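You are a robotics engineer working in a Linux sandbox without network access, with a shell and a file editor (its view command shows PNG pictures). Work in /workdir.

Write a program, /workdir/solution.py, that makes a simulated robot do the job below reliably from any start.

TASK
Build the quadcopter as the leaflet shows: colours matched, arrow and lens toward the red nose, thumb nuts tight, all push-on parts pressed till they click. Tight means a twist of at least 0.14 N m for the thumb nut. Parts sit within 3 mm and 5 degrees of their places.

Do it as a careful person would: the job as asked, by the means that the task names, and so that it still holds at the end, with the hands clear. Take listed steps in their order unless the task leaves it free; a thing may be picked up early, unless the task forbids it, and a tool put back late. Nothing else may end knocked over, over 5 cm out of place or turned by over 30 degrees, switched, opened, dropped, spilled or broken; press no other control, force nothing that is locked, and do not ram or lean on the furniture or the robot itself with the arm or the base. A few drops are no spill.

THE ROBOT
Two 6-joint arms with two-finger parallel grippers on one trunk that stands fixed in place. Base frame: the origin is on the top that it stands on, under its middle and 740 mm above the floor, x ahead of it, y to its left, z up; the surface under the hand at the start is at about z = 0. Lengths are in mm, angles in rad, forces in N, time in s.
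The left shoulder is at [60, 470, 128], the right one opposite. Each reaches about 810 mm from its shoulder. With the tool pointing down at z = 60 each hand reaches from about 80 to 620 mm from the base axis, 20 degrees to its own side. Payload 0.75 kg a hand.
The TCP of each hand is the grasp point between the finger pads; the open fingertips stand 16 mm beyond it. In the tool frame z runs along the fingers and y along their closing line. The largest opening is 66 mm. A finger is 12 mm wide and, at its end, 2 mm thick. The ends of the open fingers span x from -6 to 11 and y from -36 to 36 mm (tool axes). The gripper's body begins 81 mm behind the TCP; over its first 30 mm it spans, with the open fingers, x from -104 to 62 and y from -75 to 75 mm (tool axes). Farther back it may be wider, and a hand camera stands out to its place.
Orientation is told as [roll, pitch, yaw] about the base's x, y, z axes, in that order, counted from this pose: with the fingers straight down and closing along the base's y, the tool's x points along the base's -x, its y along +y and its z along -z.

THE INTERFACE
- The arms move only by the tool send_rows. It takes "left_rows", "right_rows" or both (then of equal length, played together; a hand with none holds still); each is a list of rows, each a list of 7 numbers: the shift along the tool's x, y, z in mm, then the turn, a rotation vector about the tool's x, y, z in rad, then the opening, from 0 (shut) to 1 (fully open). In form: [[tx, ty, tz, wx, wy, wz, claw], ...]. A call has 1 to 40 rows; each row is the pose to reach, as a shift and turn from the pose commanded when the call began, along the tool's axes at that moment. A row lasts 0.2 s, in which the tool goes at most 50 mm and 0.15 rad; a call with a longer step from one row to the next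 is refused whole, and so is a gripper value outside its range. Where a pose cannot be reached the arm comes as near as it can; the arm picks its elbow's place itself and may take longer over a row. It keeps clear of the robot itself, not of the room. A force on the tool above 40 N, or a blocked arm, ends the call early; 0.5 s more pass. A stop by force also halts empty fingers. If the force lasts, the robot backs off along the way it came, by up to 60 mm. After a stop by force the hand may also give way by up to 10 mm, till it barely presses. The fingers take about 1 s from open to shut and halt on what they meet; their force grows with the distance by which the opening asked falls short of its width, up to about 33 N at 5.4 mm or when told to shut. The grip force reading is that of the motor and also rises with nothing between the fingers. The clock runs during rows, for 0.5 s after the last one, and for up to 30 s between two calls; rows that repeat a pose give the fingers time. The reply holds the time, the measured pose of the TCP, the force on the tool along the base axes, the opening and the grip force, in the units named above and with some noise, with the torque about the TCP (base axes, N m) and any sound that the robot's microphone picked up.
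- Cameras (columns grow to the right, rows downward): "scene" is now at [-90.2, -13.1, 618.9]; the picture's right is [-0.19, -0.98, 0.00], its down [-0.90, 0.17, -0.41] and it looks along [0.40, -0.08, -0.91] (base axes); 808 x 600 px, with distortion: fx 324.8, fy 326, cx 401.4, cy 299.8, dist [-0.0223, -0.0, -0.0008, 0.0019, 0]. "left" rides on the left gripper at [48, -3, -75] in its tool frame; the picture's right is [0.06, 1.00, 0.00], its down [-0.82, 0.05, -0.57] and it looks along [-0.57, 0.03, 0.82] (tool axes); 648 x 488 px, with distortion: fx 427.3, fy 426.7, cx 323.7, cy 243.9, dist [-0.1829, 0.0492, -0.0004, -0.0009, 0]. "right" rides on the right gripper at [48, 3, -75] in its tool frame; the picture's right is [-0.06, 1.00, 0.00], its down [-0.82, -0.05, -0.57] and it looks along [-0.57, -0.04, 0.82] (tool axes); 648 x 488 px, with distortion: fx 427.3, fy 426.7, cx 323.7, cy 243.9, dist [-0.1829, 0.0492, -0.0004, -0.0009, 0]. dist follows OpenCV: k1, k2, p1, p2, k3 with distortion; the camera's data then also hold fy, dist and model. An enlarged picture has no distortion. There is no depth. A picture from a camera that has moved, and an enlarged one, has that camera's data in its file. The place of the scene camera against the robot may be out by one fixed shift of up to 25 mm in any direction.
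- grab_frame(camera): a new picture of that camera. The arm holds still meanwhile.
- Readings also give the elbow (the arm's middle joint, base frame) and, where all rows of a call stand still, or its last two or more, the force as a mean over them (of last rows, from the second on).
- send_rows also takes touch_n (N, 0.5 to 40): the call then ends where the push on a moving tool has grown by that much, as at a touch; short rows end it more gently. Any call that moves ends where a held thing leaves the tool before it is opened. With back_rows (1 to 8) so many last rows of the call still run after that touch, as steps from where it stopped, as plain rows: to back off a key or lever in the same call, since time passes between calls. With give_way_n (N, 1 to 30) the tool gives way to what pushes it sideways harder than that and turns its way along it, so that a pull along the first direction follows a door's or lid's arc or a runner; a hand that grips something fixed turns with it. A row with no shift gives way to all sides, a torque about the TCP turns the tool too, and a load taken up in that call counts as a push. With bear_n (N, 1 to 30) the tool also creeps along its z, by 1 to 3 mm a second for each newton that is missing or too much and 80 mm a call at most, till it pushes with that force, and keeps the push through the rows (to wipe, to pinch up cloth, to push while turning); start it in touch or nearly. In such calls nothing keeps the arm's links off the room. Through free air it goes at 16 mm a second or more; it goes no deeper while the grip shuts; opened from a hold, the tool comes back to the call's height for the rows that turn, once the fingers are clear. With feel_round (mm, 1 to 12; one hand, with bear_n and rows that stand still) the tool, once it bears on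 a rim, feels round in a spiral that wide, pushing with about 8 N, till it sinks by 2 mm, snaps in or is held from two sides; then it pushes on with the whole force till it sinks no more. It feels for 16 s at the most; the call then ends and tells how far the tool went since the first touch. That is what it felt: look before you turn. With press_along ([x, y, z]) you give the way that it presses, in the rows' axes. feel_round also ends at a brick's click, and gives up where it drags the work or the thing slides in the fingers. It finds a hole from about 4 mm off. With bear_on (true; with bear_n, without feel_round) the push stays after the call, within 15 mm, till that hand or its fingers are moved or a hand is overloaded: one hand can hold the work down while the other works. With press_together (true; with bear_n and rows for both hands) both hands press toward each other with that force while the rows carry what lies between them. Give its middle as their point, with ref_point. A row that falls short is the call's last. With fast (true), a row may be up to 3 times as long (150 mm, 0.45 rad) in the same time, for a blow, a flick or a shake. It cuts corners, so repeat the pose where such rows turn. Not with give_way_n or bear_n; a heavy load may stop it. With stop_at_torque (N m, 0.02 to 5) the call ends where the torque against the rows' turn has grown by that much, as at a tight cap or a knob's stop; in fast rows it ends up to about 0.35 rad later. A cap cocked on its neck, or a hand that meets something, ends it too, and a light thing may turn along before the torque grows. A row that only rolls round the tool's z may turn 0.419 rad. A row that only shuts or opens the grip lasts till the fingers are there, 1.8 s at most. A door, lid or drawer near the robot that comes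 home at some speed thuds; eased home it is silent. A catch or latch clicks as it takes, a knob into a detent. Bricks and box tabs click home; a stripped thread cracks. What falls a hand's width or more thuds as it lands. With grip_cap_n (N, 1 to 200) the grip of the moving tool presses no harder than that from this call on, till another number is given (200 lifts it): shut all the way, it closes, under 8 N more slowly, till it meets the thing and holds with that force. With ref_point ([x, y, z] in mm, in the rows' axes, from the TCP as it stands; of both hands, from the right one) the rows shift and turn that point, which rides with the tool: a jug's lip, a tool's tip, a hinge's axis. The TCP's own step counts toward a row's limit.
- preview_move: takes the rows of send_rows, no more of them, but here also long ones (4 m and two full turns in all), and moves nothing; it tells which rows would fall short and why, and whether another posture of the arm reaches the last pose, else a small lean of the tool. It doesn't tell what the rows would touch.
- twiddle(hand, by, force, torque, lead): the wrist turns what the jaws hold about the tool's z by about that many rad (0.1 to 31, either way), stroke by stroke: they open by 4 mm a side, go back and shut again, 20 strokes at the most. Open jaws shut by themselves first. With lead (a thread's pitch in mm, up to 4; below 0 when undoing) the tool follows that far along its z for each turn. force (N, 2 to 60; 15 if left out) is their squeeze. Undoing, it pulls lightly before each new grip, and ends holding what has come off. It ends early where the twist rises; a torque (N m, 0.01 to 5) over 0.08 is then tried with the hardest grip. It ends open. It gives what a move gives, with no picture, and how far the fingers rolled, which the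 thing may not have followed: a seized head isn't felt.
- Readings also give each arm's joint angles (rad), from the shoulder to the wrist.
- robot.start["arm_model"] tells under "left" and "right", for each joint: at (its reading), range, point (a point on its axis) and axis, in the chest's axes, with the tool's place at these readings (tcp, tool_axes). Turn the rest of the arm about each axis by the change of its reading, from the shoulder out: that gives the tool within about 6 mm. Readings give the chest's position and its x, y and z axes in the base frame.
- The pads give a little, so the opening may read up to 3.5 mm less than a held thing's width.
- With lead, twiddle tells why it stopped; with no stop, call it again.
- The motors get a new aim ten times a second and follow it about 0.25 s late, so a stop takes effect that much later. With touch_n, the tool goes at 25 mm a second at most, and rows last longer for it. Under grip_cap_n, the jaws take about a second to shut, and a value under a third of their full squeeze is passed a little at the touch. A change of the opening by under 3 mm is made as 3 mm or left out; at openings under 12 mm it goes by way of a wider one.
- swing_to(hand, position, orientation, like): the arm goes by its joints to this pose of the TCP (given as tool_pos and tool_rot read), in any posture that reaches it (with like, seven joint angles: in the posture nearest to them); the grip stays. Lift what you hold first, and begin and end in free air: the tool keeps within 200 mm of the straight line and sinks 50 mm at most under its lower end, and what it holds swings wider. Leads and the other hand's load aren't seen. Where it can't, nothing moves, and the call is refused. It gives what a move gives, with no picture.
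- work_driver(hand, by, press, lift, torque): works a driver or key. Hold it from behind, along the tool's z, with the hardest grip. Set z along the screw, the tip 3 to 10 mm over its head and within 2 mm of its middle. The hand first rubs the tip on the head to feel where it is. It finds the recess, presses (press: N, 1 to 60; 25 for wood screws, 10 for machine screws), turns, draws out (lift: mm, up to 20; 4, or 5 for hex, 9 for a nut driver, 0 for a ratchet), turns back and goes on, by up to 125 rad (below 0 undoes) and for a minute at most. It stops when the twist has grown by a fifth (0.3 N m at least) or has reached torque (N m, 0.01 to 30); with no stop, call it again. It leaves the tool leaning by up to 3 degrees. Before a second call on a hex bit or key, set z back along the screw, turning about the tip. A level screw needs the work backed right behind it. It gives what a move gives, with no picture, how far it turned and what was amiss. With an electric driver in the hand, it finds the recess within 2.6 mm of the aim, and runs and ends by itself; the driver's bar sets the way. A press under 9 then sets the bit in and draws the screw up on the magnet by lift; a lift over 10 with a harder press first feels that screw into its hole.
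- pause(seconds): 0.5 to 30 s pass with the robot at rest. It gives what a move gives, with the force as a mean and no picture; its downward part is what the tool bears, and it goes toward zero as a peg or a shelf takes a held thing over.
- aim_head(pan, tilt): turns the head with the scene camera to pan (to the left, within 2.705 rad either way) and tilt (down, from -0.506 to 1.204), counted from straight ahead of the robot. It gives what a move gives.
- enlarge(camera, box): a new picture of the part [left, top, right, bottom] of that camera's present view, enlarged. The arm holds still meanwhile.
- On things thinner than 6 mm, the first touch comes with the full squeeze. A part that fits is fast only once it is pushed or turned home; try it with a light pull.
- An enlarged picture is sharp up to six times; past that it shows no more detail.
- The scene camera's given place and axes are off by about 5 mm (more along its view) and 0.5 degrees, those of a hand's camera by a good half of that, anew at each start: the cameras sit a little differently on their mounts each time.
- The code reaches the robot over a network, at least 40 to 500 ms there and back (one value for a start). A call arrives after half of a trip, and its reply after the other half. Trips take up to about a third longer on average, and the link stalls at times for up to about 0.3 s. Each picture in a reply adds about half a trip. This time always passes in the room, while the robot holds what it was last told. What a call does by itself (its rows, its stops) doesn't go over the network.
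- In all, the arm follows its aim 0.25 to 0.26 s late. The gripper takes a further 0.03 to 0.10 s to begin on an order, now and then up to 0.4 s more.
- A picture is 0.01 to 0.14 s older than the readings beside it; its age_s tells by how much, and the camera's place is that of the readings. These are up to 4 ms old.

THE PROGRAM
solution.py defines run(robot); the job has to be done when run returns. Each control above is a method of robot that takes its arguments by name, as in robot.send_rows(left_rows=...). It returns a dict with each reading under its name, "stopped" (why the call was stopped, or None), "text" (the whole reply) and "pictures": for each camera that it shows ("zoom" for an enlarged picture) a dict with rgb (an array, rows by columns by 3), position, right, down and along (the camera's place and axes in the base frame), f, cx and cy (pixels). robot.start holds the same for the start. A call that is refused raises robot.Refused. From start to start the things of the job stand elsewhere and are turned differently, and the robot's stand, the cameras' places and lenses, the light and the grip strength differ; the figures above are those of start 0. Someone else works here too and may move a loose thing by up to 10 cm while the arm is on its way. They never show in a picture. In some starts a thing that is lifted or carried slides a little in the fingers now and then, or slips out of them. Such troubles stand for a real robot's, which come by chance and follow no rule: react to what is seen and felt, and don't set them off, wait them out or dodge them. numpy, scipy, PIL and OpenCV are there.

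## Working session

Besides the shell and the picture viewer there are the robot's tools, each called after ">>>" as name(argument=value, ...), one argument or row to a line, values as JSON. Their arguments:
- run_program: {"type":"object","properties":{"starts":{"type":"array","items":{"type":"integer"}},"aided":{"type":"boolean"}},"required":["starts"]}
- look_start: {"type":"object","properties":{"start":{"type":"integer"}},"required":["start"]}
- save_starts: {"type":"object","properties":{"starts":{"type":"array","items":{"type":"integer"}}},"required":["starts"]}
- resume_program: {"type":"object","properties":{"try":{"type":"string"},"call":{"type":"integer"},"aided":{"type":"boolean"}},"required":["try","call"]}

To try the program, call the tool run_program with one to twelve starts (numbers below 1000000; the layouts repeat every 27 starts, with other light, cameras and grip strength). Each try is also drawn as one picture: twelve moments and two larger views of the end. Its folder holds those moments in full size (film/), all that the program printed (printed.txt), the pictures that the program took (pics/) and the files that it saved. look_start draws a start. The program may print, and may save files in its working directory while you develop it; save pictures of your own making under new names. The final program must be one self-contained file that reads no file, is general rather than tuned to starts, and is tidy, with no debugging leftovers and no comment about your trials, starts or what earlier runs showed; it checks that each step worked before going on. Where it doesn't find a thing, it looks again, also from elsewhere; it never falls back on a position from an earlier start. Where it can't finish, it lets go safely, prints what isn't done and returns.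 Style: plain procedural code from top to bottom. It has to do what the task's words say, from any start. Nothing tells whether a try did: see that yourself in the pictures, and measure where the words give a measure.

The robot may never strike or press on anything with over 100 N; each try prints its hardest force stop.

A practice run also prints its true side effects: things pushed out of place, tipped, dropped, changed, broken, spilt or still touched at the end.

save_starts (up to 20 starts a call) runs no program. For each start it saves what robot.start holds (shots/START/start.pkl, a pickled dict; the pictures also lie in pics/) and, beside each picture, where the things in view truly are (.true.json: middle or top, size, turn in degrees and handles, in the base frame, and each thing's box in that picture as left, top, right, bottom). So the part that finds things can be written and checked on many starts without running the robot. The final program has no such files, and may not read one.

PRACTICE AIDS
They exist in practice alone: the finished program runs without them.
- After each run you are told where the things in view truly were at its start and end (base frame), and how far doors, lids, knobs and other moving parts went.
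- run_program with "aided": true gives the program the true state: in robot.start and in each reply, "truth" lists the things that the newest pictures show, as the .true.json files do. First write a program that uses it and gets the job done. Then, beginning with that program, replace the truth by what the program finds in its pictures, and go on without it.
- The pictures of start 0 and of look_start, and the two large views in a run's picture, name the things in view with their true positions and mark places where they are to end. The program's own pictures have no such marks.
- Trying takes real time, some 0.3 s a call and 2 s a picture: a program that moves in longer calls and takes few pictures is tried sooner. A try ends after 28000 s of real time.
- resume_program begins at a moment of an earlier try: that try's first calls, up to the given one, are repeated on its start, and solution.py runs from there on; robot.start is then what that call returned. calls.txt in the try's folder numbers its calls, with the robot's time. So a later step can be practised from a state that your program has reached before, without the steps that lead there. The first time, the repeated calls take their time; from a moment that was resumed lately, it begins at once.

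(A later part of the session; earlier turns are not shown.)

```bash
cd /workdir/dev; cat c_see.py d_kin.py
```

```text
# ---------------------------------------------------------------- seeing

def picture(raw):
    """A camera picture with its lens data."""
    rgb = raw["rgb"].astype(np.float32)
    return dict(rgb=rgb, f=raw["f"], fy=raw.get("fy", raw["f"]), cx=raw["cx"], cy=raw["cy"],
                dist=np.array(raw.get("dist", np.zeros(5)), float), gain=white_balance(rgb))


def to_pixels(pic, rays):
    """Pixel positions of rays given as (x / z, y / z) in the camera's frame."""
    x, y = rays[..., 0], rays[..., 1]
    k1, k2, p1, p2, _ = pic["dist"]
    r2 = x * x + y * y
    radial = 1 + r2 * (k1 + r2 * k2)
    return np.stack([pic["cx"] + pic["f"] * (x * radial + 2 * p1 * x * y + p2 * (r2 + 2 * x * x)),
                     pic["cy"] + pic["fy"] * (y * radial + 2 * p2 * x * y + p1 * (r2 + 2 * y * y))], -1)


def to_rays(pic, pixels):
    lens = np.array([[pic["f"], 0, pic["cx"]], [0, pic["fy"], pic["cy"]], [0, 0, 1]])
    return cv2.undistortPoints(np.array(pixels, float).reshape(-1, 1, 2), lens, pic["dist"]).reshape(-1, 2)


def in_frame(pic, pixels, margin):
    rows, cols = pic["rgb"].shape[:2]
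    return ((pixels > margin) & (pixels < (cols - 1 - margin, rows - 1 - margin))).all(-1)


def first_hits(things, rays):
    """Depth and running number of the first solid on each ray; things are (solids, pose in the camera)."""
    depth, which, number = np.full(len(rays), np.inf), np.full(len(rays), -1), 0
    rays = np.c_[rays, np.ones(len(rays))]
    square = (rays * rays).sum(1)
    for solids, pose in things:
        eye, ways = inv(pose)[:3, 3], rays @ pose[:3, :3]
        for s in solids:
            to_middle = s["middle"] - eye
            near = np.flatnonzero(to_middle @ to_middle - (ways @ to_middle) ** 2 / square < s["radius"] ** 2)
            if len(near):
                slope = ways[near] @ s["planes"][:, :3].T
                t = -(s["planes"][:, :3] @ eye + s["planes"][:, 3]) / np.where(slope == 0, 1e-12, slope)
                enter, leave = np.where(slope < 0, t, 0).max(1), np.where(slope < 0, np.inf, t).min(1)
                hit = (enter < leave) & (enter < depth[near])
                depth[near[hit]], which[near[hit]] = enter[hit], number
            number += 1
    return depth, which


def outline(pic, solids, pose, others=(), step=5.0):
    """Visible points on the solids' outlines, about step pixels apart; poses are in the camera's frame."""
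    eye = inv(pose)[:3, 3]
    edges = np.vstack([s["edges"] for s in solids])
    owner = np.repeat(np.arange(len(solids)), [len(s["edges"]) for s in solids])
    sight = edges[:, :3] - eye
    rim = ((sight * edges[:, 6:9]).sum(1) > 0) != ((sight * edges[:, 9:]).sum(1) > 0)
    a, b = apply(pose, edges[:, :3]), apply(pose, edges[:, 3:6])
    rim &= (a[:, 2] > 8) & (b[:, 2] > 8)
    edges, owner, a, b = edges[rim], owner[rim], a[rim], b[rim]
    along = b[:, :2] / b[:, 2:] - a[:, :2] / a[:, 2:]
    length = np.minimum(norm(along, axis=1) * pic["f"], 1500)
    ends = np.cumsum(length)
    marks = np.arange(step / 2, length.sum(), step)
    i = np.searchsorted(ends, marks)
    points = edges[i, 3:6] + (edges[i, :3] - edges[i, 3:6]) * ((ends[i] - marks) / length[i])[:, None]
    seen = apply(pose, points)
    rays, owner = seen[:, :2] / seen[:, 2:], owner[i]
    normals = unit(along[i, ::-1] * (1, -1))
    centres = apply(pose, [s["points"].mean(0) for s in solids])[owner]
    outward = (normals * (seen[:, 2:] * rays - centres[:, :2] + rays * (centres[:, 2:] - seen[:, 2:]))).sum(1)
    normals *= np.sign(outward)[:, None]
    keep = in_frame(pic, to_pixels(pic, rays), 4) & (norm(rays, axis=1) < 1.3)
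    points, rays, normals, owner, depth = points[keep], rays[keep], normals[keep], owner[keep], seen[keep, 2]
    things = [(solids, pose), *others]
    colours = np.array([s["colour"] for group, _ in things for s in group] + ["mat"])
    hit_depth, hit = first_hits(things, np.vstack([rays + normals * d / pic["f"] for d in (-0.7, 2.0)]))
    inner, outer = colours[hit].reshape(2, -1)
    keep = (hit[:len(rays)] == owner) & (inner != outer) & (hit_depth[len(rays):] > depth * (1 - 8 / pic["f"]) - 1)
    keep &= (inner != "vague") & (inner != "side") & (outer != "vague") & ~(np.isin(inner, DARK) & np.isin(outer, DARK))
    return dict(points=points[keep], rays=rays[keep], normals=normals[keep], owner=owner[keep],
                inner=inner[keep], outer=outer[keep])


def edge_candidates(pic, rim, reach):
    """Up to four likely edges across each outline point: their offsets in pixels and their merits."""
    offsets = np.arange(-reach - 4, reach + 5)
    line = rim["rays"][:, None] + rim["normals"][:, None] * offsets[:, None] / pic["f"]
    sideways = rim["normals"][:, None, ::-1] * (1, -1) / pic["f"]
    profile = 0
    for k in (-1.2, 0, 1.2):
        pixels = to_pixels(pic, line + k * sideways).astype(np.float32)
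        profile = profile + cv2.remap(pic["rgb"], pixels, None, cv2.INTER_CUBIC, borderMode=cv2.BORDER_REPLICATE) / 3
    slope = norm(gaussian_filter1d(profile, 0.9, axis=1, order=1), axis=2)
    inner, outer = np.ones((2, *slope.shape))
    for colour in set(rim["inner"]) & set(HUES):
        rows = rim["inner"] == colour
        like = likeness(profile[rows] * pic["gain"], colour)
        inner[rows] = 0.08 + 0.92 * like
        outer[rows] = 1 - 0.92 * like
    for colour in set(rim["outer"]) & set(HUES):
        rows = rim["outer"] == colour
        like = likeness(profile[rows] * pic["gain"], colour)
        outer[rows] *= 0.4 + 0.6 * like
        inner[rows] *= 1 - 0.6 * like * ~np.isin(rim["inner"][rows], ["steel"])[:, None]
    before, here, after = slope[:, 3:-5], slope[:, 4:-4], slope[:, 5:-3]
    merit = ((here >= before) & (here > after)) * here ** 2 / (here ** 2 + 6.0 ** 2)
    merit = merit * np.maximum(inner[:, 1:-7], inner[:, 2:-6]) * np.maximum(outer[:, 7:-1], outer[:, 6:-2])
    merit *= np.sqrt(here / np.maximum(cv2.dilate(here, np.ones((1, 9))), 1e-6))
    place = offsets[4:-4] + np.clip((after - before) / (2 * (2 * here - before - after) + 1e-6), -0.5, 0.5)
    best = np.argsort(-merit, axis=1)[:, :4]
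    return np.take_along_axis(place, best, 1), np.take_along_axis(merit, best, 1)


def edge_slopes(view, pose, points, normals, focal):
    """The outline points' rays, their pixels per mm, and how a nudge of the pose moves them across their edges."""
    seen = apply(view @ pose, points)
    rays, scale = seen[:, :2] / seen[:, 2:], focal / seen[:, 2]
    pull = (np.c_[normals, -(normals * rays).sum(1)] * scale[:, None]) @ view[:3, :3]
    return rays, scale, np.c_[pull, np.cross(points @ pose[:3, :3].T, pull)]


def fit(pics, camera, solids, pose, spread, others=(), reaches=(14, 6, 3), axes=None, prior=None):
    """Moves pose till the solids' outlines lie on the pictures' edges.

    spread tells how far (mm, rad, along axes) the pose may be from prior. Returns the pose, the share of
    the outline that was found, the number of outline points and the information matrix of the pictures.
    """
    prior = pose if prior is None else prior
    basis = np.kron(np.eye(2), np.eye(3) if axes is None else axes[:3, :3])
    stiffness = basis @ np.diag(1 / np.square(spread)) @ basis.T
    view = inv(camera)
    others = [(group, view @ place) for group, place in others]
    for reach in reaches:
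        columns = []
        for pic in pics:
            rim = outline(pic, solids, view @ pose, others, 7.0 if reach > 6 else 4.0)
            if len(rim["rays"]):
                columns.append((rim["points"], rim["rays"], rim["normals"], np.full(len(rim["rays"]), pic["f"]),
                                np.isin(rim["inner"], list(HUES)), *edge_candidates(pic, rim, reach)))
        if sum(len(c[0]) for c in columns) < 8:
            return pose, 0.0, 0, np.zeros((6, 6))
        points, rays, normals, focal, coloured, places, merits = (np.concatenate(c) for c in zip(*columns))
        for width in np.geomspace(reach * 0.7, max(reach * 0.2, 0.8), 5):
            now, scale, slopes = edge_slopes(view, pose, points, normals, focal)
            misses = places - (((now - rays) * normals).sum(1) * focal)[:, None]
            weights = merits / (1 + misses ** 2 / (width ** 2 + (0.12 * scale[:, None]) ** 2)) ** 2
            best = weights.argmax(1)[:, None]
            miss, found = np.take_along_axis(misses, best, 1)[:, 0], np.take_along_axis(weights, best, 1)[:, 0]
            weight = found / (0.16 + (0.08 * scale) ** 2 + 0.1 * width ** 2) * min(1, 60 / len(points))
            information = slopes.T * weight @ slopes
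            pose = nudged(pose, np.linalg.solve(information + stiffness,
                                                slopes.T * weight @ miss + stiffness @ gap(pose, prior)))
    return pose, float(np.average(np.minimum(found * 2, 1), weights=0.2 + coloured)), len(found), information


# ---------------------------------------------------------------- the arms

SHOULDER = dict(left=np.array([60.0, 470.0, 128.0]), right=np.array([60.0, -470.0, 128.0]))
UPPER_ARM, FOREARM, WRIST_TO_TCP = np.array([59.55, 0.0, 300.0]), 300.0, 200.0
FINGERS_DOWN = np.diag([-1.0, 1.0, -1.0, 1.0])
JOINT_AXES = np.array([UP, (0, 1, 0), (0, 1, 0), UP, (0, 1, 0), UP])
JOINT_LOW = np.array([-3.05, -1.81, 0.04, -3.05, -1.83, -3.05])
JOINT_HIGH = np.array([3.05, 1.22, 3.10, 3.05, 2.19, 3.05])


def links(hand, joints):
    """The frames after each of the six joints, and then the tool's."""
    offsets = (SHOULDER[hand], (0, 0, 0), UPPER_ARM, FOREARM * UP, (0, 0, 0), (0, 0, 0))
    frames = [np.eye(4)]
    for offset, axis, angle in zip(offsets, JOINT_AXES, joints):
        frames.append(frames[-1] @ shift(offset) @ turn(axis * angle))
    return frames[1:] + [frames[-1] @ shift(0, 0, WRIST_TO_TCP)]


def jacobian(hand, joints):
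    frames = links(hand, joints)
    axes = np.array([frame[:3, :3] @ axis for frame, axis in zip(frames, JOINT_AXES)])
    return np.c_[np.cross(axes, [frames[6][:3, 3] - frame[:3, 3] for frame in frames[:6]]), axes].T


def joints_for(hand, tool):
    """The joint angles (elbow up) that put the tool there; the arm stretched out if it is too far."""
    x, y, z = tool[:3, 3] - WRIST_TO_TCP * tool[:3, 2] - SHOULDER[hand]
    upper, span = norm(UPPER_ARM), norm((x, y, z))
    bend = np.arccos(np.clip((span ** 2 - upper ** 2 - FOREARM ** 2) / (2 * upper * FOREARM), -1, 1))
    lean = np.arctan2(np.hypot(x, y), z) - np.arctan2(FOREARM * np.sin(bend), upper + FOREARM * np.cos(bend))
    waist, crank = np.arctan2(y, x), np.arctan2(UPPER_ARM[0], UPPER_ARM[2])
    w = (turn(0, 0, waist) @ turn(0, lean + bend, 0)).T @ tool
    return np.array([waist, lean - crank, bend + crank, np.arctan2(w[1, 2], w[0, 2]),
                     np.arccos(np.clip(w[2, 2], -1, 1)), np.arctan2(w[2, 1], -w[2, 0])])


def lever(offset):
    """Carries a small shift and turn over to a point at this offset."""
    matrix = np.eye(6)
    matrix[:3, 3:] = np.cross(offset, np.eye(3))
    return matrix


def weight_levers(hand, joints):
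    """The levers (in 100 mm) by which the hand's weight turns each joint."""
    return -(lever(-120 * links(hand, joints)[6][:3, 2]) @ jacobian(hand, joints))[2] / 100
```

```bash
cd /workdir/dev; cat e_parts.py f_find.py
```

```text
# ---------------------------------------------------------------- the parts

STUD_CIRCLE, MOTOR_REACH, DECK_TOP = 48.0, 62.0, 21.0
CORNERS = [turn(0, 0, PI / 4 + k * PI / 2) for k in range(4)]
TRAYS = dict(controller=0.0, canopy=0.0, battery=-50.0, camera=47.0, antenna=-85.0)
CORNER_COLOURS = ("purple", "orange", "purple", "orange")
FINGER = [(9.25, -0.06, 15.75), (9.25, 1.49, 15.75), (-0.78, -0.06, 15.75), (-0.78, 1.49, 15.75),
          (19.5, 5.7, -40.8), (19.5, 29.7, -40.8), (-28.7, 7.75, -60.8), (-28.7, 60, -60.8)]


def lobe(x0, x1, r, z0, z1):
    angles = np.arange(4) * PI / 6
    return slab([(x0, r), *zip(x1 + r * np.cos(angles), r * np.sin(angles))], z0, z1)


def rounded(x0, x1, y, corner, z0, z1):
    return slab([(x + side * corner * a, y - corner * b) for x, side in ((x0, 1), (x1, -1))
                 for a, b in ((0, 1), (0.3, 0.3), (1, 0))], z0, z1)


def fingers(opening, colour="finger"):
    return [solid([(x, side * (opening / 2 + y), z) for x, y, z in FINGER], colour) for side in (-1, 1)]


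def body_shape(_):
    shape = [(slab([(29.8, 14), (14, 29.8), (-29.8, 14), (-14, 29.8)], 2.75, 8), "black"),
             (slab([(30.5, 12.8), (61.9, 12.8), (81.7, 0.01)], 3.5, 7.4), "red"), (drum(15, 0, 2.75), "vague")]
    for corner, colour in zip(CORNERS, CORNER_COLOURS):
        shape += [(apply(corner, points), name) for points, name in (
            (lobe(20, STUD_CIRCLE, 14, 3, 7.6), "black"),
            (block(33, 55, 9.4, 12.45, 8, 12, 0.6), colour), (block(33, 55, -12.45, -9.4, 8, 12, 0.6), colour),
            (lathe([(2.5, 8), (2.5, 27.8), (1.7, 28.8)], STUD_CIRCLE), "steel"))]
    return shape


def arm_shape(colour):
    x = MOTOR_REACH
    return [(block(-10, x, -9.05, 9.05, 0, 9.05, 0.5), colour), (drum(14.2, 0, 9.05, x, 0, 0.5), colour),
            (drum(5, -8, 0, x, 0, 0.5), colour), (drum(11, 9.05, 13.1, x), "vague"),
            (drum(12.95, 13.1, 28.2, x, 0, 1.05), "black"), (lathe([(2.5, 28.2), (2.5, 34.5), (1.5, 36.2)], x), "steel"),
            (drum(3.08, 9.05, 9.07), "hole"), (block(20, x - 11, -2.6, 2.6, 9.05, 10.2), "vague")]


def deck_shape(_):
    shape = []
    for z0, z1, colour in ((3.6, 3.85, "grey"), (0, 3.6, "side")):
        shape += [(rounded(-74, 60, 22, 6, z0, z1), colour), (block(-22, 22, -28, 28, z0, z1), colour),
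                  (lobe(50, 85, 10, z0, z1) * (-1, 1, 1), colour)]
        shape += [(apply(corner, lobe(20, STUD_CIRCLE, 10, z0, z1)), colour) for corner in CORNERS]
    shape += [(apply(corner, drum(3.12, 3.85, 4, STUD_CIRCLE)), "hole") for corner in CORNERS]
    for kind, length, width, top in (("controller", 17.9, 17.9, 8), ("camera", 12.9, 12.9, 8), ("battery", 22.9, 17.9, 14)):
        for k, (out, half) in enumerate([(length, width - 2.5), (width, length)] * 2):
            wall = shift(TRAYS[kind]) @ turn(0, 0, k * PI / 2)
            shape += [(apply(wall, block(out - 1.5, out, -half, half, 3.85, top - 0.05)), "side"),
                      (apply(wall, block(out - 1.5, out, -half, half, top - 0.05, top)), "top")]
    return shape + [(lathe([(2.5, 3.85), (2.5, 10.6), (1.3, 12.4)], TRAYS["antenna"]), "yellow")]


def nut_shape(_):
    return [(drum(7, 0, 3), "side"), (drum(9.75, 3, 13), "steel"),
            (drum(9.63, 13, 13.02), "top"), (drum(2.9, 13.02, 13.04), "hole")]


def controller_shape(_):
    return [(block(-15, 15, -15, 15, 0, 8.8, 1), "black"), (block(-15, 15, -15, 15, 8.8, 13.2, 0.5), "green"),
            (slab([(12, 0.01), (2, 8.1)], 13.2, 13.3), "white"), (slab([(-8, 3), (2, 3)], 13.2, 13.3), "white")]


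def canopy_shape(_):
    return [(np.vstack([rounded(-half, half, half, 3, z0, z1)
                        for half, z0, z1 in ((21, 0, 15.5), (17.6, 21, 21), (10.25, 24.2, 24.2))]), "yellow")]


def battery_shape(_):
    return [(block(-20, 20, -15, 15, 0, 26, 2), "blue")]


def camera_shape(_):
    lens = lathe([(6.4, 10), (6.4, 17.7), (4.8, 19.2)])
    return [(block(-10, 10, -10, 10, 0, 22, 1.2), "red"), (apply(shift(0, 0, 14) @ turn(0, PI / 2, 0), lens), "black")]


def antenna_shape(_):
    return [(drum(7.93, 0, 8.9, bevel=0.5), "black"), (drum(7.93, 8.9, 15.9, bevel=1.2), "black"),
            (drum(2.1, 15.9, 36.3), "black"), (drum(6.83, 36.3, 46, bevel=1.1), "black")]


def propeller_shape(colour):
    twist = turn(0.36 if colour == "orange" else -0.36, 0, 0)
    blade = apply(shift(0, 0, 5.6) @ twist, slab([(6, 1.85), (14, 6.45), (27, 7.9), (41, 6.25), (50, 2.5)], -0.5, 0.5))
    hub = lathe([(7.45, 0), (7.45, 10.85), (6.9, 14.3), (4.75, 16.9), (0.5, 17.75)])
    return [(hub, colour), (blade, colour), (blade * (-1, -1, 1), colour)]


SHAPES = dict(body=body_shape, arm=arm_shape, deck=deck_shape, nut=nut_shape, controller=controller_shape,
              canopy=canopy_shape, battery=battery_shape, camera=camera_shape, antenna=antenna_shape,
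              propeller=propeller_shape)
# kind, the colour that it is looked for by, how many there are
KIT = [("body", "red", 1), ("arm", "orange", 2), ("arm", "purple", 2), ("deck", "grey", 1), ("nut", "top", 4),
       ("controller", "green", 1), ("canopy", "yellow", 1), ("battery", "blue", 1), ("camera", "red", 1),
       ("antenna", "black", 1), ("propeller", "orange", 2), ("propeller", "purple", 2)]
# the turn about its z after which a part looks the same, where that is not a full one
SYMMETRY = dict(nut=0, antenna=0, canopy=PI / 2, battery=PI, propeller=PI)


def resting(solids, tilt):
    """The pose of a part that lies on the table at this tilt, with its middle over the origin."""
    points = apply(tilt, np.vstack([s["points"] for s in solids]))
    return shift(-(points.min(0) + points.max(0)) * (0.5, 0.5, 0) - UP * points[:, 2].min()) @ tilt


def name_of(part):
    return (part["colour"] + " ") * (part["kind"] in ("arm", "propeller")) + part["kind"]


def middle_of(part):
    return apply(part["pose"], part["middle"])


def bulk(solids):
    points = np.vstack([s["points"] for s in solids])
    middle = (points.min(0) + points.max(0)) / 2
    return dict(solids=solids, middle=middle, radius=norm(points - middle, axis=1).max())


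def new_part(kind, colour):
    solids = [solid(points, name) for points, name in SHAPES[kind](colour)]
    rest = resting(solids, turn(0, dict(arm=-0.1, antenna=PI / 2 + 0.035).get(kind, 0), 0))
    return dict(kind=kind, colour=colour, upright=rest, rest=rest, place="table", pose=None, merit=0.0, failed=[],
                **bulk(solids))


# ---------------------------------------------------------------- searching a picture

def silhouette(things, lens, size):
    """Paints solids, the highest last; gives the running number of the solid at each pixel, or -1."""
    canvas = np.full(size, -1, np.int16)
    for number, (points, _) in sorted(enumerate(things), key=lambda thing: thing[1][1]):
        cv2.fillConvexPoly(canvas, cv2.convexHull(np.round(lens(points) * 16).astype(np.int32)), number, cv2.LINE_8, 4)
    return canvas


def hidden_pixels(pic, things):
    """Where in the picture the things, given in the camera's frame, block the view."""
    mask = np.zeros(pic["rgb"].shape[:2], np.float32)
    rows, cols = np.mgrid[0:mask.shape[0]:4, 0:mask.shape[1]:4]
    hit = first_hits(things, to_rays(pic, np.c_[cols.ravel(), rows.ravel()]))[1] >= 0
    mask[::4, ::4] = hit.reshape(rows.shape)
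    return cv2.dilate(mask, np.ones((11, 11)))


def colour_maps(rgb, colours):
    """For each colour, how well the pixels agree with it, from -1 to 1."""
    mat = likeness(rgb, "mat")
    plain = dict(hole=likeness(rgb, "black"), vague=0.5 + 0 * mat, side=0.7 - 0.4 * mat, steel=0.7 - 0.4 * mat)
    return {c: 2 * (likeness(rgb, c) if c in HUES else plain.get(c, 1 - mat)).astype(np.float32) - 1 for c in colours}


def scan(shot, part, poses, reach):
    """Tries the poses, each shifted by up to reach mm; gives (score, pose) pairs, the best first."""
    pic, camera = shot["pics"][0], shot["camera"]
    centres = np.array([apply(pose, part["middle"]) for pose in poses])
    centre = centres.mean(0)
    along = unit(centre - camera[:3, 3])
    right = unit(np.cross(camera[:3, 1], along))
    view = shift(camera[:3, 3])
    view[:3, :3] = np.c_[right, np.cross(along, right), along]
    distance = norm(centre - camera[:3, 3])
    grain = max(part["radius"] / 22, 0.7 * distance / pic["f"])
    half = int((1.15 * part["radius"] + norm(centres - centre, axis=1).max()) / grain) + 4
    slack = int(reach / grain) + 1
    rows, cols = np.mgrid[-half - slack:half + slack + 1, -half - slack:half + slack + 1] * grain
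    rays = np.dstack([cols, rows, distance + 0 * rows]) @ (camera[:3, :3].T @ view[:3, :3]).T
    rays = np.clip(rays[..., :2] / np.maximum(rays[..., 2:], 1), -1.3, 1.3)
    pixels = to_pixels(pic, rays).astype(np.float32)
    rgb = cv2.remap(pic["rgb"], pixels, None, cv2.INTER_LINEAR) * pic["gain"]
    known = 1 - cv2.remap(shot["hidden"], pixels, None, cv2.INTER_LINEAR, borderValue=1)
    colours = [s["colour"] for s in part["solids"]]
    maps = {c: m * known for c, m in colour_maps(rgb, {*colours, "mat"}).items()}
    to_view, results = inv(view), []

    def lens(points):
        seen = apply(to_view, points)
        return seen[:, :2] / seen[:, 2:] * distance / grain + half

    for pose in poses:
        placed = [apply(pose, s["points"]) for s in part["solids"]]
        canvas = silhouette([(p, p[:, 2].max()) for p in placed], lens, (2 * half + 1,) * 2)
        inside = (canvas >= 0).astype(np.float32)
        masks = {c: np.isin(canvas, [i for i, name in enumerate(colours) if name == c]).astype(np.float32)
                 for c in set(colours)}
        masks["mat"] = cv2.dilate(inside, np.ones((7, 7))) - inside
        weights = {c: np.sqrt(m.sum()) * (c != "vague") for c, m in masks.items()}
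        score = sum(cv2.matchTemplate(maps[c], masks[c], cv2.TM_CCORR) / weight
                    for c, weight in weights.items() if weight) / sum(weights.values())
        row, col = np.unravel_index(score.argmax(), score.shape)
        ray = view[:3, :3] @ ((col - slack) * grain, (row - slack) * grain, distance)
        moved = camera[:3, 3] + ray * (centre[2] - camera[2, 3]) / ray[2] - centre
        results.append((float(score.max()), shift(moved) @ pose))
    return sorted(results, key=lambda result: -result[0])


def all_turns(part, spot, rest):
    """The part resting over the spot, turned every way that looks different."""
    period = SYMMETRY.get(part["kind"], 2 * PI) if rest[2, 2] ** 2 > 0.8 else 2 * PI
    return [shift(spot[0], spot[1]) @ turn(0, 0, yaw) @ rest for yaw in np.arange(0, period + 0.01, PI / 12)[:-1 if period else 1]]


def blobs(shot, colour):
    """Patches of a colour that lie on the mat: their places on the table and their areas."""
    pic, camera = shot["pics"][0], shot["camera"]
    small = cv2.resize(pic["rgb"], None, fx=0.5, fy=0.5, interpolation=cv2.INTER_AREA) * pic["gain"]
    free = shot["hidden"][::2, ::2] == 0
    if "mat" not in shot:
        shot["mat"] = (likeness(small, "mat") > 0.5) & free
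    mask = ((colour_maps(small, [colour])[colour] > 0) & free).astype(np.uint8)
    count, labels, stats, middles = cv2.connectedComponentsWithStats(cv2.morphologyEx(mask, cv2.MORPH_CLOSE, np.ones((3, 3))))
    found = []
    for k in np.flatnonzero(stats[1:, 4] > 5) + 1:
        ray = np.r_[to_rays(pic, middles[k] * 2 + 0.5)[0], 1]
        way = camera[:3, :3] @ ray
        depth = (12 - camera[2, 3]) / min(way[2], -0.01)
        spot, area = camera[:3, 3] + way * depth, stats[k, 4] * (2 * depth / pic["f"]) ** 2
        if -60 < spot[0] < 760 and abs(spot[1]) < 760 and 50 < area < 15000:
            blob = (labels == k).astype(np.uint8)
            around = (cv2.dilate(blob, np.ones((3, 3)), iterations=int(4 * pic["f"] / depth) + 1) > blob) & free
            if shot["mat"][around].sum() > 0.25 * around.sum():
                found.append((spot, area))
    return found


# the area in mm2 that a part shows of the colour it is looked for by
AREAS = dict(body=(300, 1800), arm=(250, 3000), deck=(1500, 15000), nut=(50, 700), controller=(200, 1600),
             canopy=(500, 4000), battery=(400, 3500), camera=(150, 1400), antenna=(80, 1200), propeller=(200, 2200))


def sightings(shot, part):
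    """Everything in the picture that looks like the part: (score, pose) pairs, the best first."""
    low, high = AREAS[part["kind"]]
    found = []
    for spot, area in blobs(shot, part["colour"]):
        if low < area < high:
            anchor = apply(part["rest"], (52, 0, 0)) * (1, 1, 0) if part["kind"] == "body" else np.zeros(3)
            poses = all_turns(part, spot, shift(-anchor) @ part["rest"])
            found.append(scan(shot, part, poses, 0.5 * part["radius"] + 4)[0])
    found.sort(key=lambda result: -result[0])
    return [(score, pose) for k, (score, pose) in enumerate(found)
            if all(norm(apply(pose, part["middle"]) - apply(other, part["middle"])) > 15 for _, other in found[:k])]
```

```bash
cd /workdir/dev; cat g_map.py h_world.py
```

```text
# ---------------------------------------------------------------- the map

# An arm's error terms, with their usual values and spreads: six joint offsets, the sag of four joints,
# the fingers' place on the wrist, the stand's place, and a remainder that holds near one posture only.
ERROR_USUAL = np.r_[0, 0.003, 0, 0, 0, 0, 0, 0.001, 0.02, 0, -0.6, 0, -0.4, 0, 0, 0, 0, 1.3, 0, 0, np.zeros(6)]
ERROR_SPREAD = np.r_[0.012, 0.008, 0.006, 0.035, 0.028, 0.02, 0.001, 0.001, 0.04, 0.005,
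                     0.4, 0.3, 1.2, 0.003, 0.003, 5, 2.5, 1.2, 0.003, 0.007, [0.6] * 3, [0.003] * 3]
TERMS = dict(left=np.arange(26), right=np.arange(26, 52))


def tool_reading(w, hand):
    pose = shift(w["reply"][hand + "_tool_pos"])
    pose[:3, :3] = Rotation.from_euler("xyz", w["reply"][hand + "_tool_rot"]).as_matrix()
    return pose @ FINGERS_DOWN


def joint_reading(w, hand):
    return joints_for(hand, tool_reading(w, hand))


def fading(w, hand, joints):
    return np.exp(-norm((joints - w["looked"][hand]) * (1, 1, 1, 1, 1, 0.3)) / 0.7)


def true_tool(w, hand, joints=None):
    """Where the tool truly is when the joints read so."""
    joints = joint_reading(w, hand) if joints is None else joints
    terms = w["error"][TERMS[hand]]
    sag = np.r_[0, terms[6:10] * weight_levers(hand, joints)[1:5], 0]
    tool = links(hand, joints + terms[:6] + sag)[6] @ nudged(np.eye(4), np.r_[terms[10:15], 0])
    stand = lever(tool[:3, 3] - SHOULDER[hand])[:, :5]
    return nudged(tool, stand @ terms[15:20] + fading(w, hand, joints) * terms[20:])


def error_slopes(hand, joints):
    """How the true tool pose changes with each error term."""
    slopes, tool = jacobian(hand, joints), links(hand, joints)[6]
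    return np.c_[slopes, (slopes * weight_levers(hand, joints))[:, 1:5], np.kron(np.eye(2), tool[:3, :3])[:, :5],
                 lever(tool[:3, 3] - SHOULDER[hand])[:, :5], np.eye(6)]


def reading_for(w, hand, tool):
    """What the arm reads when the tool is truly there."""
    reading = tool
    for _ in range(4):
        joints = joints_for(hand, reading)
        reading = tool @ inv(true_tool(w, hand, joints)) @ links(hand, joints)[6]
    return reading


def doubt(w, part, spread):
    """Loosens the map's hold on a part by this spread (mm, rad)."""
    w["cov"][part["slot"], part["slot"]] += np.square(spread)


def put_on_map(w, part, pose, rest=None, spread=(50, 50, 0.15, 0.003, 0.003, 0.5)):
    """Enters a part as resting on the table about there."""
    part["rest"] = part["upright"] if rest is None else rest
    middle = apply(pose, part["middle"])
    flat = turn(0, 0, yaw_of(pose @ inv(part["rest"]))) @ part["rest"]
    part["pose"] = shift((middle - apply(flat, part["middle"])) * (1, 1, 0)) @ flat
    w["cov"][part["slot"]] = w["cov"][:, part["slot"]] = 0
    doubt(w, part, spread)


def lying(w, *but):
    """The parts known to lie on the table, the drone among them."""
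    return [part for part in w["parts"] if part["pose"] is not None and not any(part is other for other in but)]


def surprise(w, shot, part, seen):
    """A sighting's departure from the map, the slopes of that departure, and its covariance."""
    slopes = np.zeros((6, len(w["cov"])))
    slopes[:, part["slot"]] = np.eye(6)
    slopes[:, TERMS[shot["hand"]]] = (-lever(part["pose"][:3, 3] - shot["tool"][:3, 3])
                                      @ error_slopes(shot["hand"], shot["joints"]))
    return gap(part["pose"], seen), slopes, slopes @ w["cov"] @ slopes.T


def learn(w, shot, part, seen, information):
    """Folds a sighting into the map and the arm's error terms, unless it fits neither."""
    sight = apply(seen, part["middle"]) - shot["camera"][:3, 3]
    noise = np.diag(np.square([0.1] * 3 + [0.002 + 0.1 / part["radius"]] * 3))
    noise[:3, :3] += np.outer(sight, sight) * (0.002 + 0.1 / part["radius"]) ** 2
    miss, slopes, cov = surprise(w, shot, part, seen)
    weight = np.linalg.solve(np.eye(6) + information @ (noise + cov), information)
    if miss @ weight @ miss > 60:
        return False
    gain = w["cov"] @ slopes.T @ weight / max(1, miss @ weight @ miss / 15)
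    step = gain @ miss
    w["cov"] = w["cov"] - gain @ slopes @ w["cov"]
    w["cov"] = (w["cov"] + w["cov"].T) / 2
    w["error"] += step[:len(w["error"])]
    for other in lying(w):
        other["pose"] = nudged(other["pose"], step[other["slot"]])
    shot["tool"] = true_tool(w, shot["hand"], shot["joints"])
    shot["camera"] = shot["tool"] @ w["mount"][shot["hand"]]
    return True


# ---------------------------------------------------------------- looking

def camera_pose(raw):
    pose = shift(raw["position"])
    pose[:3, :3] = Rotation.from_matrix(np.array([raw["right"], raw["down"], raw["along"]]).T).as_matrix()
    return pose


def find_mount(w, hand, raw):
    """The camera's true place on the tool, from the fingers in its picture; None if they aren't made out."""
    given = inv(camera_pose(raw)) @ tool_reading(w, hand)
    tool, quality, _, _ = fit([picture(raw)], np.eye(4), fingers(w["reply"][hand + "_opening"], "black"), given,
                              [3, 3, 3, 0.004, 0.004, 0.004], reaches=(40, 25, 14, 6, 3))
    return inv(tool), quality


def take_shot(w, hand, zoom_on=None, span=45.0):
    """A picture by the hand's camera and, if a point is given, an enlarged one of the span around it."""
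    joints = joint_reading(w, hand)
    fade, remainder = fading(w, hand, joints), TERMS[hand][20:]
    w["error"][remainder] *= fade
    w["cov"][remainder] *= fade
    w["cov"][:, remainder] *= fade
    w["cov"][remainder, remainder] += (1.02 - fade ** 2) * ERROR_SPREAD[20:] ** 2
    w["looked"][hand] = joints
    tool = true_tool(w, hand)
    pic = picture(w["robot"].grab_frame(camera=hand)["pictures"][hand])
    jaws = fingers(w["reply"][hand + "_opening"])
    shot = dict(hand=hand, joints=joints, tool=tool, camera=tool @ w["mount"][hand], pics=[pic], jaws=jaws)
    back, held = inv(w["mount"][hand]), w["held"][hand]
    shot["hidden"] = hidden_pixels(pic, [(jaws, back)] + ([(held["solids"], back @ held["grip"])] if held else []))
    if zoom_on is not None:
        seen = apply(inv(shot["camera"]), zoom_on)
        size = np.array(pic["rgb"].shape[1::-1])
        half = size * min(0.5, span * pic["f"] / seen[2] / size[1])
        middle = np.clip(to_pixels(pic, seen[:2] / seen[2]), half, size - half)
        box = [int(edge) for edge in (*(middle - half), *(middle + half))]
        shot["pics"].append(dict(picture(w["robot"].enlarge(camera=hand, box=box)["pictures"]["zoom"]), gain=pic["gain"]))
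    return shot


def in_the_way(w, shot, part, pose):
    """The things that may hide the part at this pose or stand behind it, as (solids, pose) pairs."""
    things = [(shot["jaws"], shot["tool"])]
    held = w["held"][shot["hand"]]
    if held is not None and held is not part:
        things.append((held["solids"], shot["tool"] @ held["grip"]))
    return things + [(other["solids"], other["pose"]) for other in lying(w, part)
                     if norm(other["pose"][:2, 3] - pose[:2, 3]) < other["radius"] + part["radius"] + 40]


def in_view(shot, point, margin=15):
    seen = apply(inv(shot["camera"]), point)
    if seen[2] < 20 or norm(seen[:2]) > 1.2 * seen[2]:
        return False
    col, row = to_pixels(shot["pics"][0], seen[:2] / seen[2])
    return in_frame(shot["pics"][0], np.array([col, row]), margin) and not shot["hidden"][int(row), int(col)]


def refine(w, shot, part, pose, spread=(8, 8, 5, 0.04, 0.04, 0.12)):
    """Fits a part's outline, starting from this pose; gives the pose, the fit's quality and its information."""
    others = in_the_way(w, shot, part, pose)
    courses = [(10, 5, 3)] + [(30, 20, 14, 8, 5, 3)] * (part is w["body"])
    found, quality, count, information = max((fit(shot["pics"][:1], shot["camera"], part["solids"], pose, spread, others, reaches)
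                                              for reaches in courses), key=lambda result: result[1])
    if len(shot["pics"]) > 1:
        found, quality, count, information = fit(shot["pics"], shot["camera"], part["solids"], found, spread, others,
                                                 (6, 4), prior=pose)
    return found, quality * min(1, count / 20), information


def observe(w, shot, part, reach=0.0):
    """Checks that a part lies where the map has it, give or take reach mm, and improves the map by it."""
    pose = part["pose"]
    if reach:
        score, pose = scan(shot, part, [pose], reach)[0]
        if score < 0.25:
            return False
    spread = np.hypot(3 * np.sqrt(np.diag(surprise(w, shot, part, pose)[2])), [2 + reach / 3] * 3 + [0.02] * 3)
    pose, quality, information = refine(w, shot, part, pose, spread)
    say('  observe', name_of(part), quality, deg(gap(part["pose"], pose)))  #D
    return quality > (0.22 if part is w["body"] else 0.35) and learn(w, shot, part, pose, information)


def best_match(w, shot, part, poses, reach):
    """Of these poses, each shifted by up to reach mm, the one that looks most like the part: merit, pose, information."""
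    results, matches = scan(shot, part, poses, reach), []
    for k, (score, pose) in enumerate(results):
        if len(matches) < 4 and score > 0.8 * results[0][0] and all(norm(gap(pose, other)[3:]) > 0.5 for _, other in results[:k]):
            closer = [nudged(pose, np.r_[0, 0, 0, 0, 0, yaw]) for yaw in (-0.13, -0.065, 0, 0.065, 0.13)]
            score, pose = scan(shot, part, closer, 0.15 * part["radius"] + 2)[0]
            pose, quality, information = refine(w, shot, part, pose)
            matches.append((score * quality, pose, information))
    say('  match', name_of(part), [(round(m[0], 2), int(np.degrees(yaw_of(m[1])))) for m in matches])  #D
    return max(matches, key=lambda match: match[0], default=(0.0, None, None))


def alike(part, other):
    return (part["kind"], part["colour"]) == (other["kind"], other["colour"])


def nearest_look(part, pose):
    """Of the poses in which the part looks as it does in this one, that nearest to its pose on the map."""
    period = SYMMETRY.get(part["kind"], 2 * PI)
    twist = yaw_of(inv(pose) @ part["pose"])
    return pose @ turn(0, 0, twist - wrapped(twist, period) if period else twist)


def part_of_another(part, pose, others):
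    """Whether what looks like this part is rather a piece of a larger one; others are (part, pose) pairs."""
    return any(other["radius"] > part["radius"]
               and depth_in(other["solids"], apply(inv(place) @ pose, [part["middle"]])) > -7 for other, place in others)


def take_stock(w, shot):
    """Enters all that a picture shows of the loose parts into the map."""
    loose = [part for part in w["parts"] if part["place"] == "table" and not part.get("built")]
    found = []
    for k, part in enumerate(loose):
        if not any(alike(part, other) for other in loose[:k]):
            for score, pose in sightings(shot, part):
                if score > 0.3:
                    pose, quality, _, information = fit(shot["pics"][:1], shot["camera"], part["solids"], pose,
                                                        [15, 15, 15, 0.08, 0.08, 0.2], [(shot["jaws"], shot["tool"])],
                                                        (10, 5, 3))
                    if score * quality > (0.37 if part["kind"] == "nut" else 0.24):
                        found.append((score * quality, part, pose, information))
    camera, matched = shot["camera"], []
    for merit, sample, pose, information in sorted(found, key=lambda f: -f[1]["radius"] - f[0]):
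        pose = shot["camera"] @ inv(camera) @ pose
        twins = [part for part in loose if alike(part, sample) and not any(part is other for other in matched)]
        if not twins or part_of_another(sample, pose, [(other, other["pose"]) for other in lying(w)]):
            continue
        part = min(twins, key=lambda twin: np.inf if twin["pose"] is None else norm(twin["pose"][:2, 3] - pose[:2, 3]))
        if part["pose"] is None or not learn(w, shot, part, nearest_look(part, pose), information):
            if part["pose"] is None or norm(apply(part["pose"], part["middle"]) - apply(pose, part["middle"])) > 18:
                part = min(twins, key=lambda twin: twin["merit"])
            if merit < part["merit"]:
                continue
            put_on_map(w, part, pose)
            learn(w, shot, part, pose, information)
        part["merit"] = max(part["merit"], merit)
        matched.append(part)
    for part in lying(w):
        if part_of_another(part, part["pose"], [(other, other["pose"]) for other in matched]) and not part.get("built"):
            part.update(pose=None, merit=0.0)


def new_world(robot):
    """All that is known at the start."""
    parts = [new_part(kind, colour) for kind, colour, count in KIT for _ in range(count)]
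    for k, part in enumerate(parts):
        part["slot"] = 52 + 6 * k + np.arange(6)
    w = dict(robot=robot, reply=robot.start, parts=parts, body=parts[0], error=np.tile(ERROR_USUAL, 2),
             cov=np.diag(np.r_[ERROR_SPREAD, ERROR_SPREAD, np.zeros(6 * len(parts))] ** 2))
    w["body"]["bare"] = w["body"]["solids"]
    w["aim"] = {hand: tool_reading(w, hand) for hand in HANDS}
    w["looked"] = {hand: joint_reading(w, hand) for hand in HANDS}
    w["mount"] = {hand: find_mount(w, hand, robot.start["pictures"][hand])[0] for hand in HANDS}
    w["lens"] = {hand: picture(robot.start["pictures"][hand]) for hand in HANDS}
    w["claw"], w["held"] = dict.fromkeys(HANDS, 1.0), dict.fromkeys(HANDS)
    w.update(surveyed=False, site=None, snaps=0)
    w["free"] = np.zeros(LEAFLET_GRID.shape[:2], np.uint8)
    return w
```

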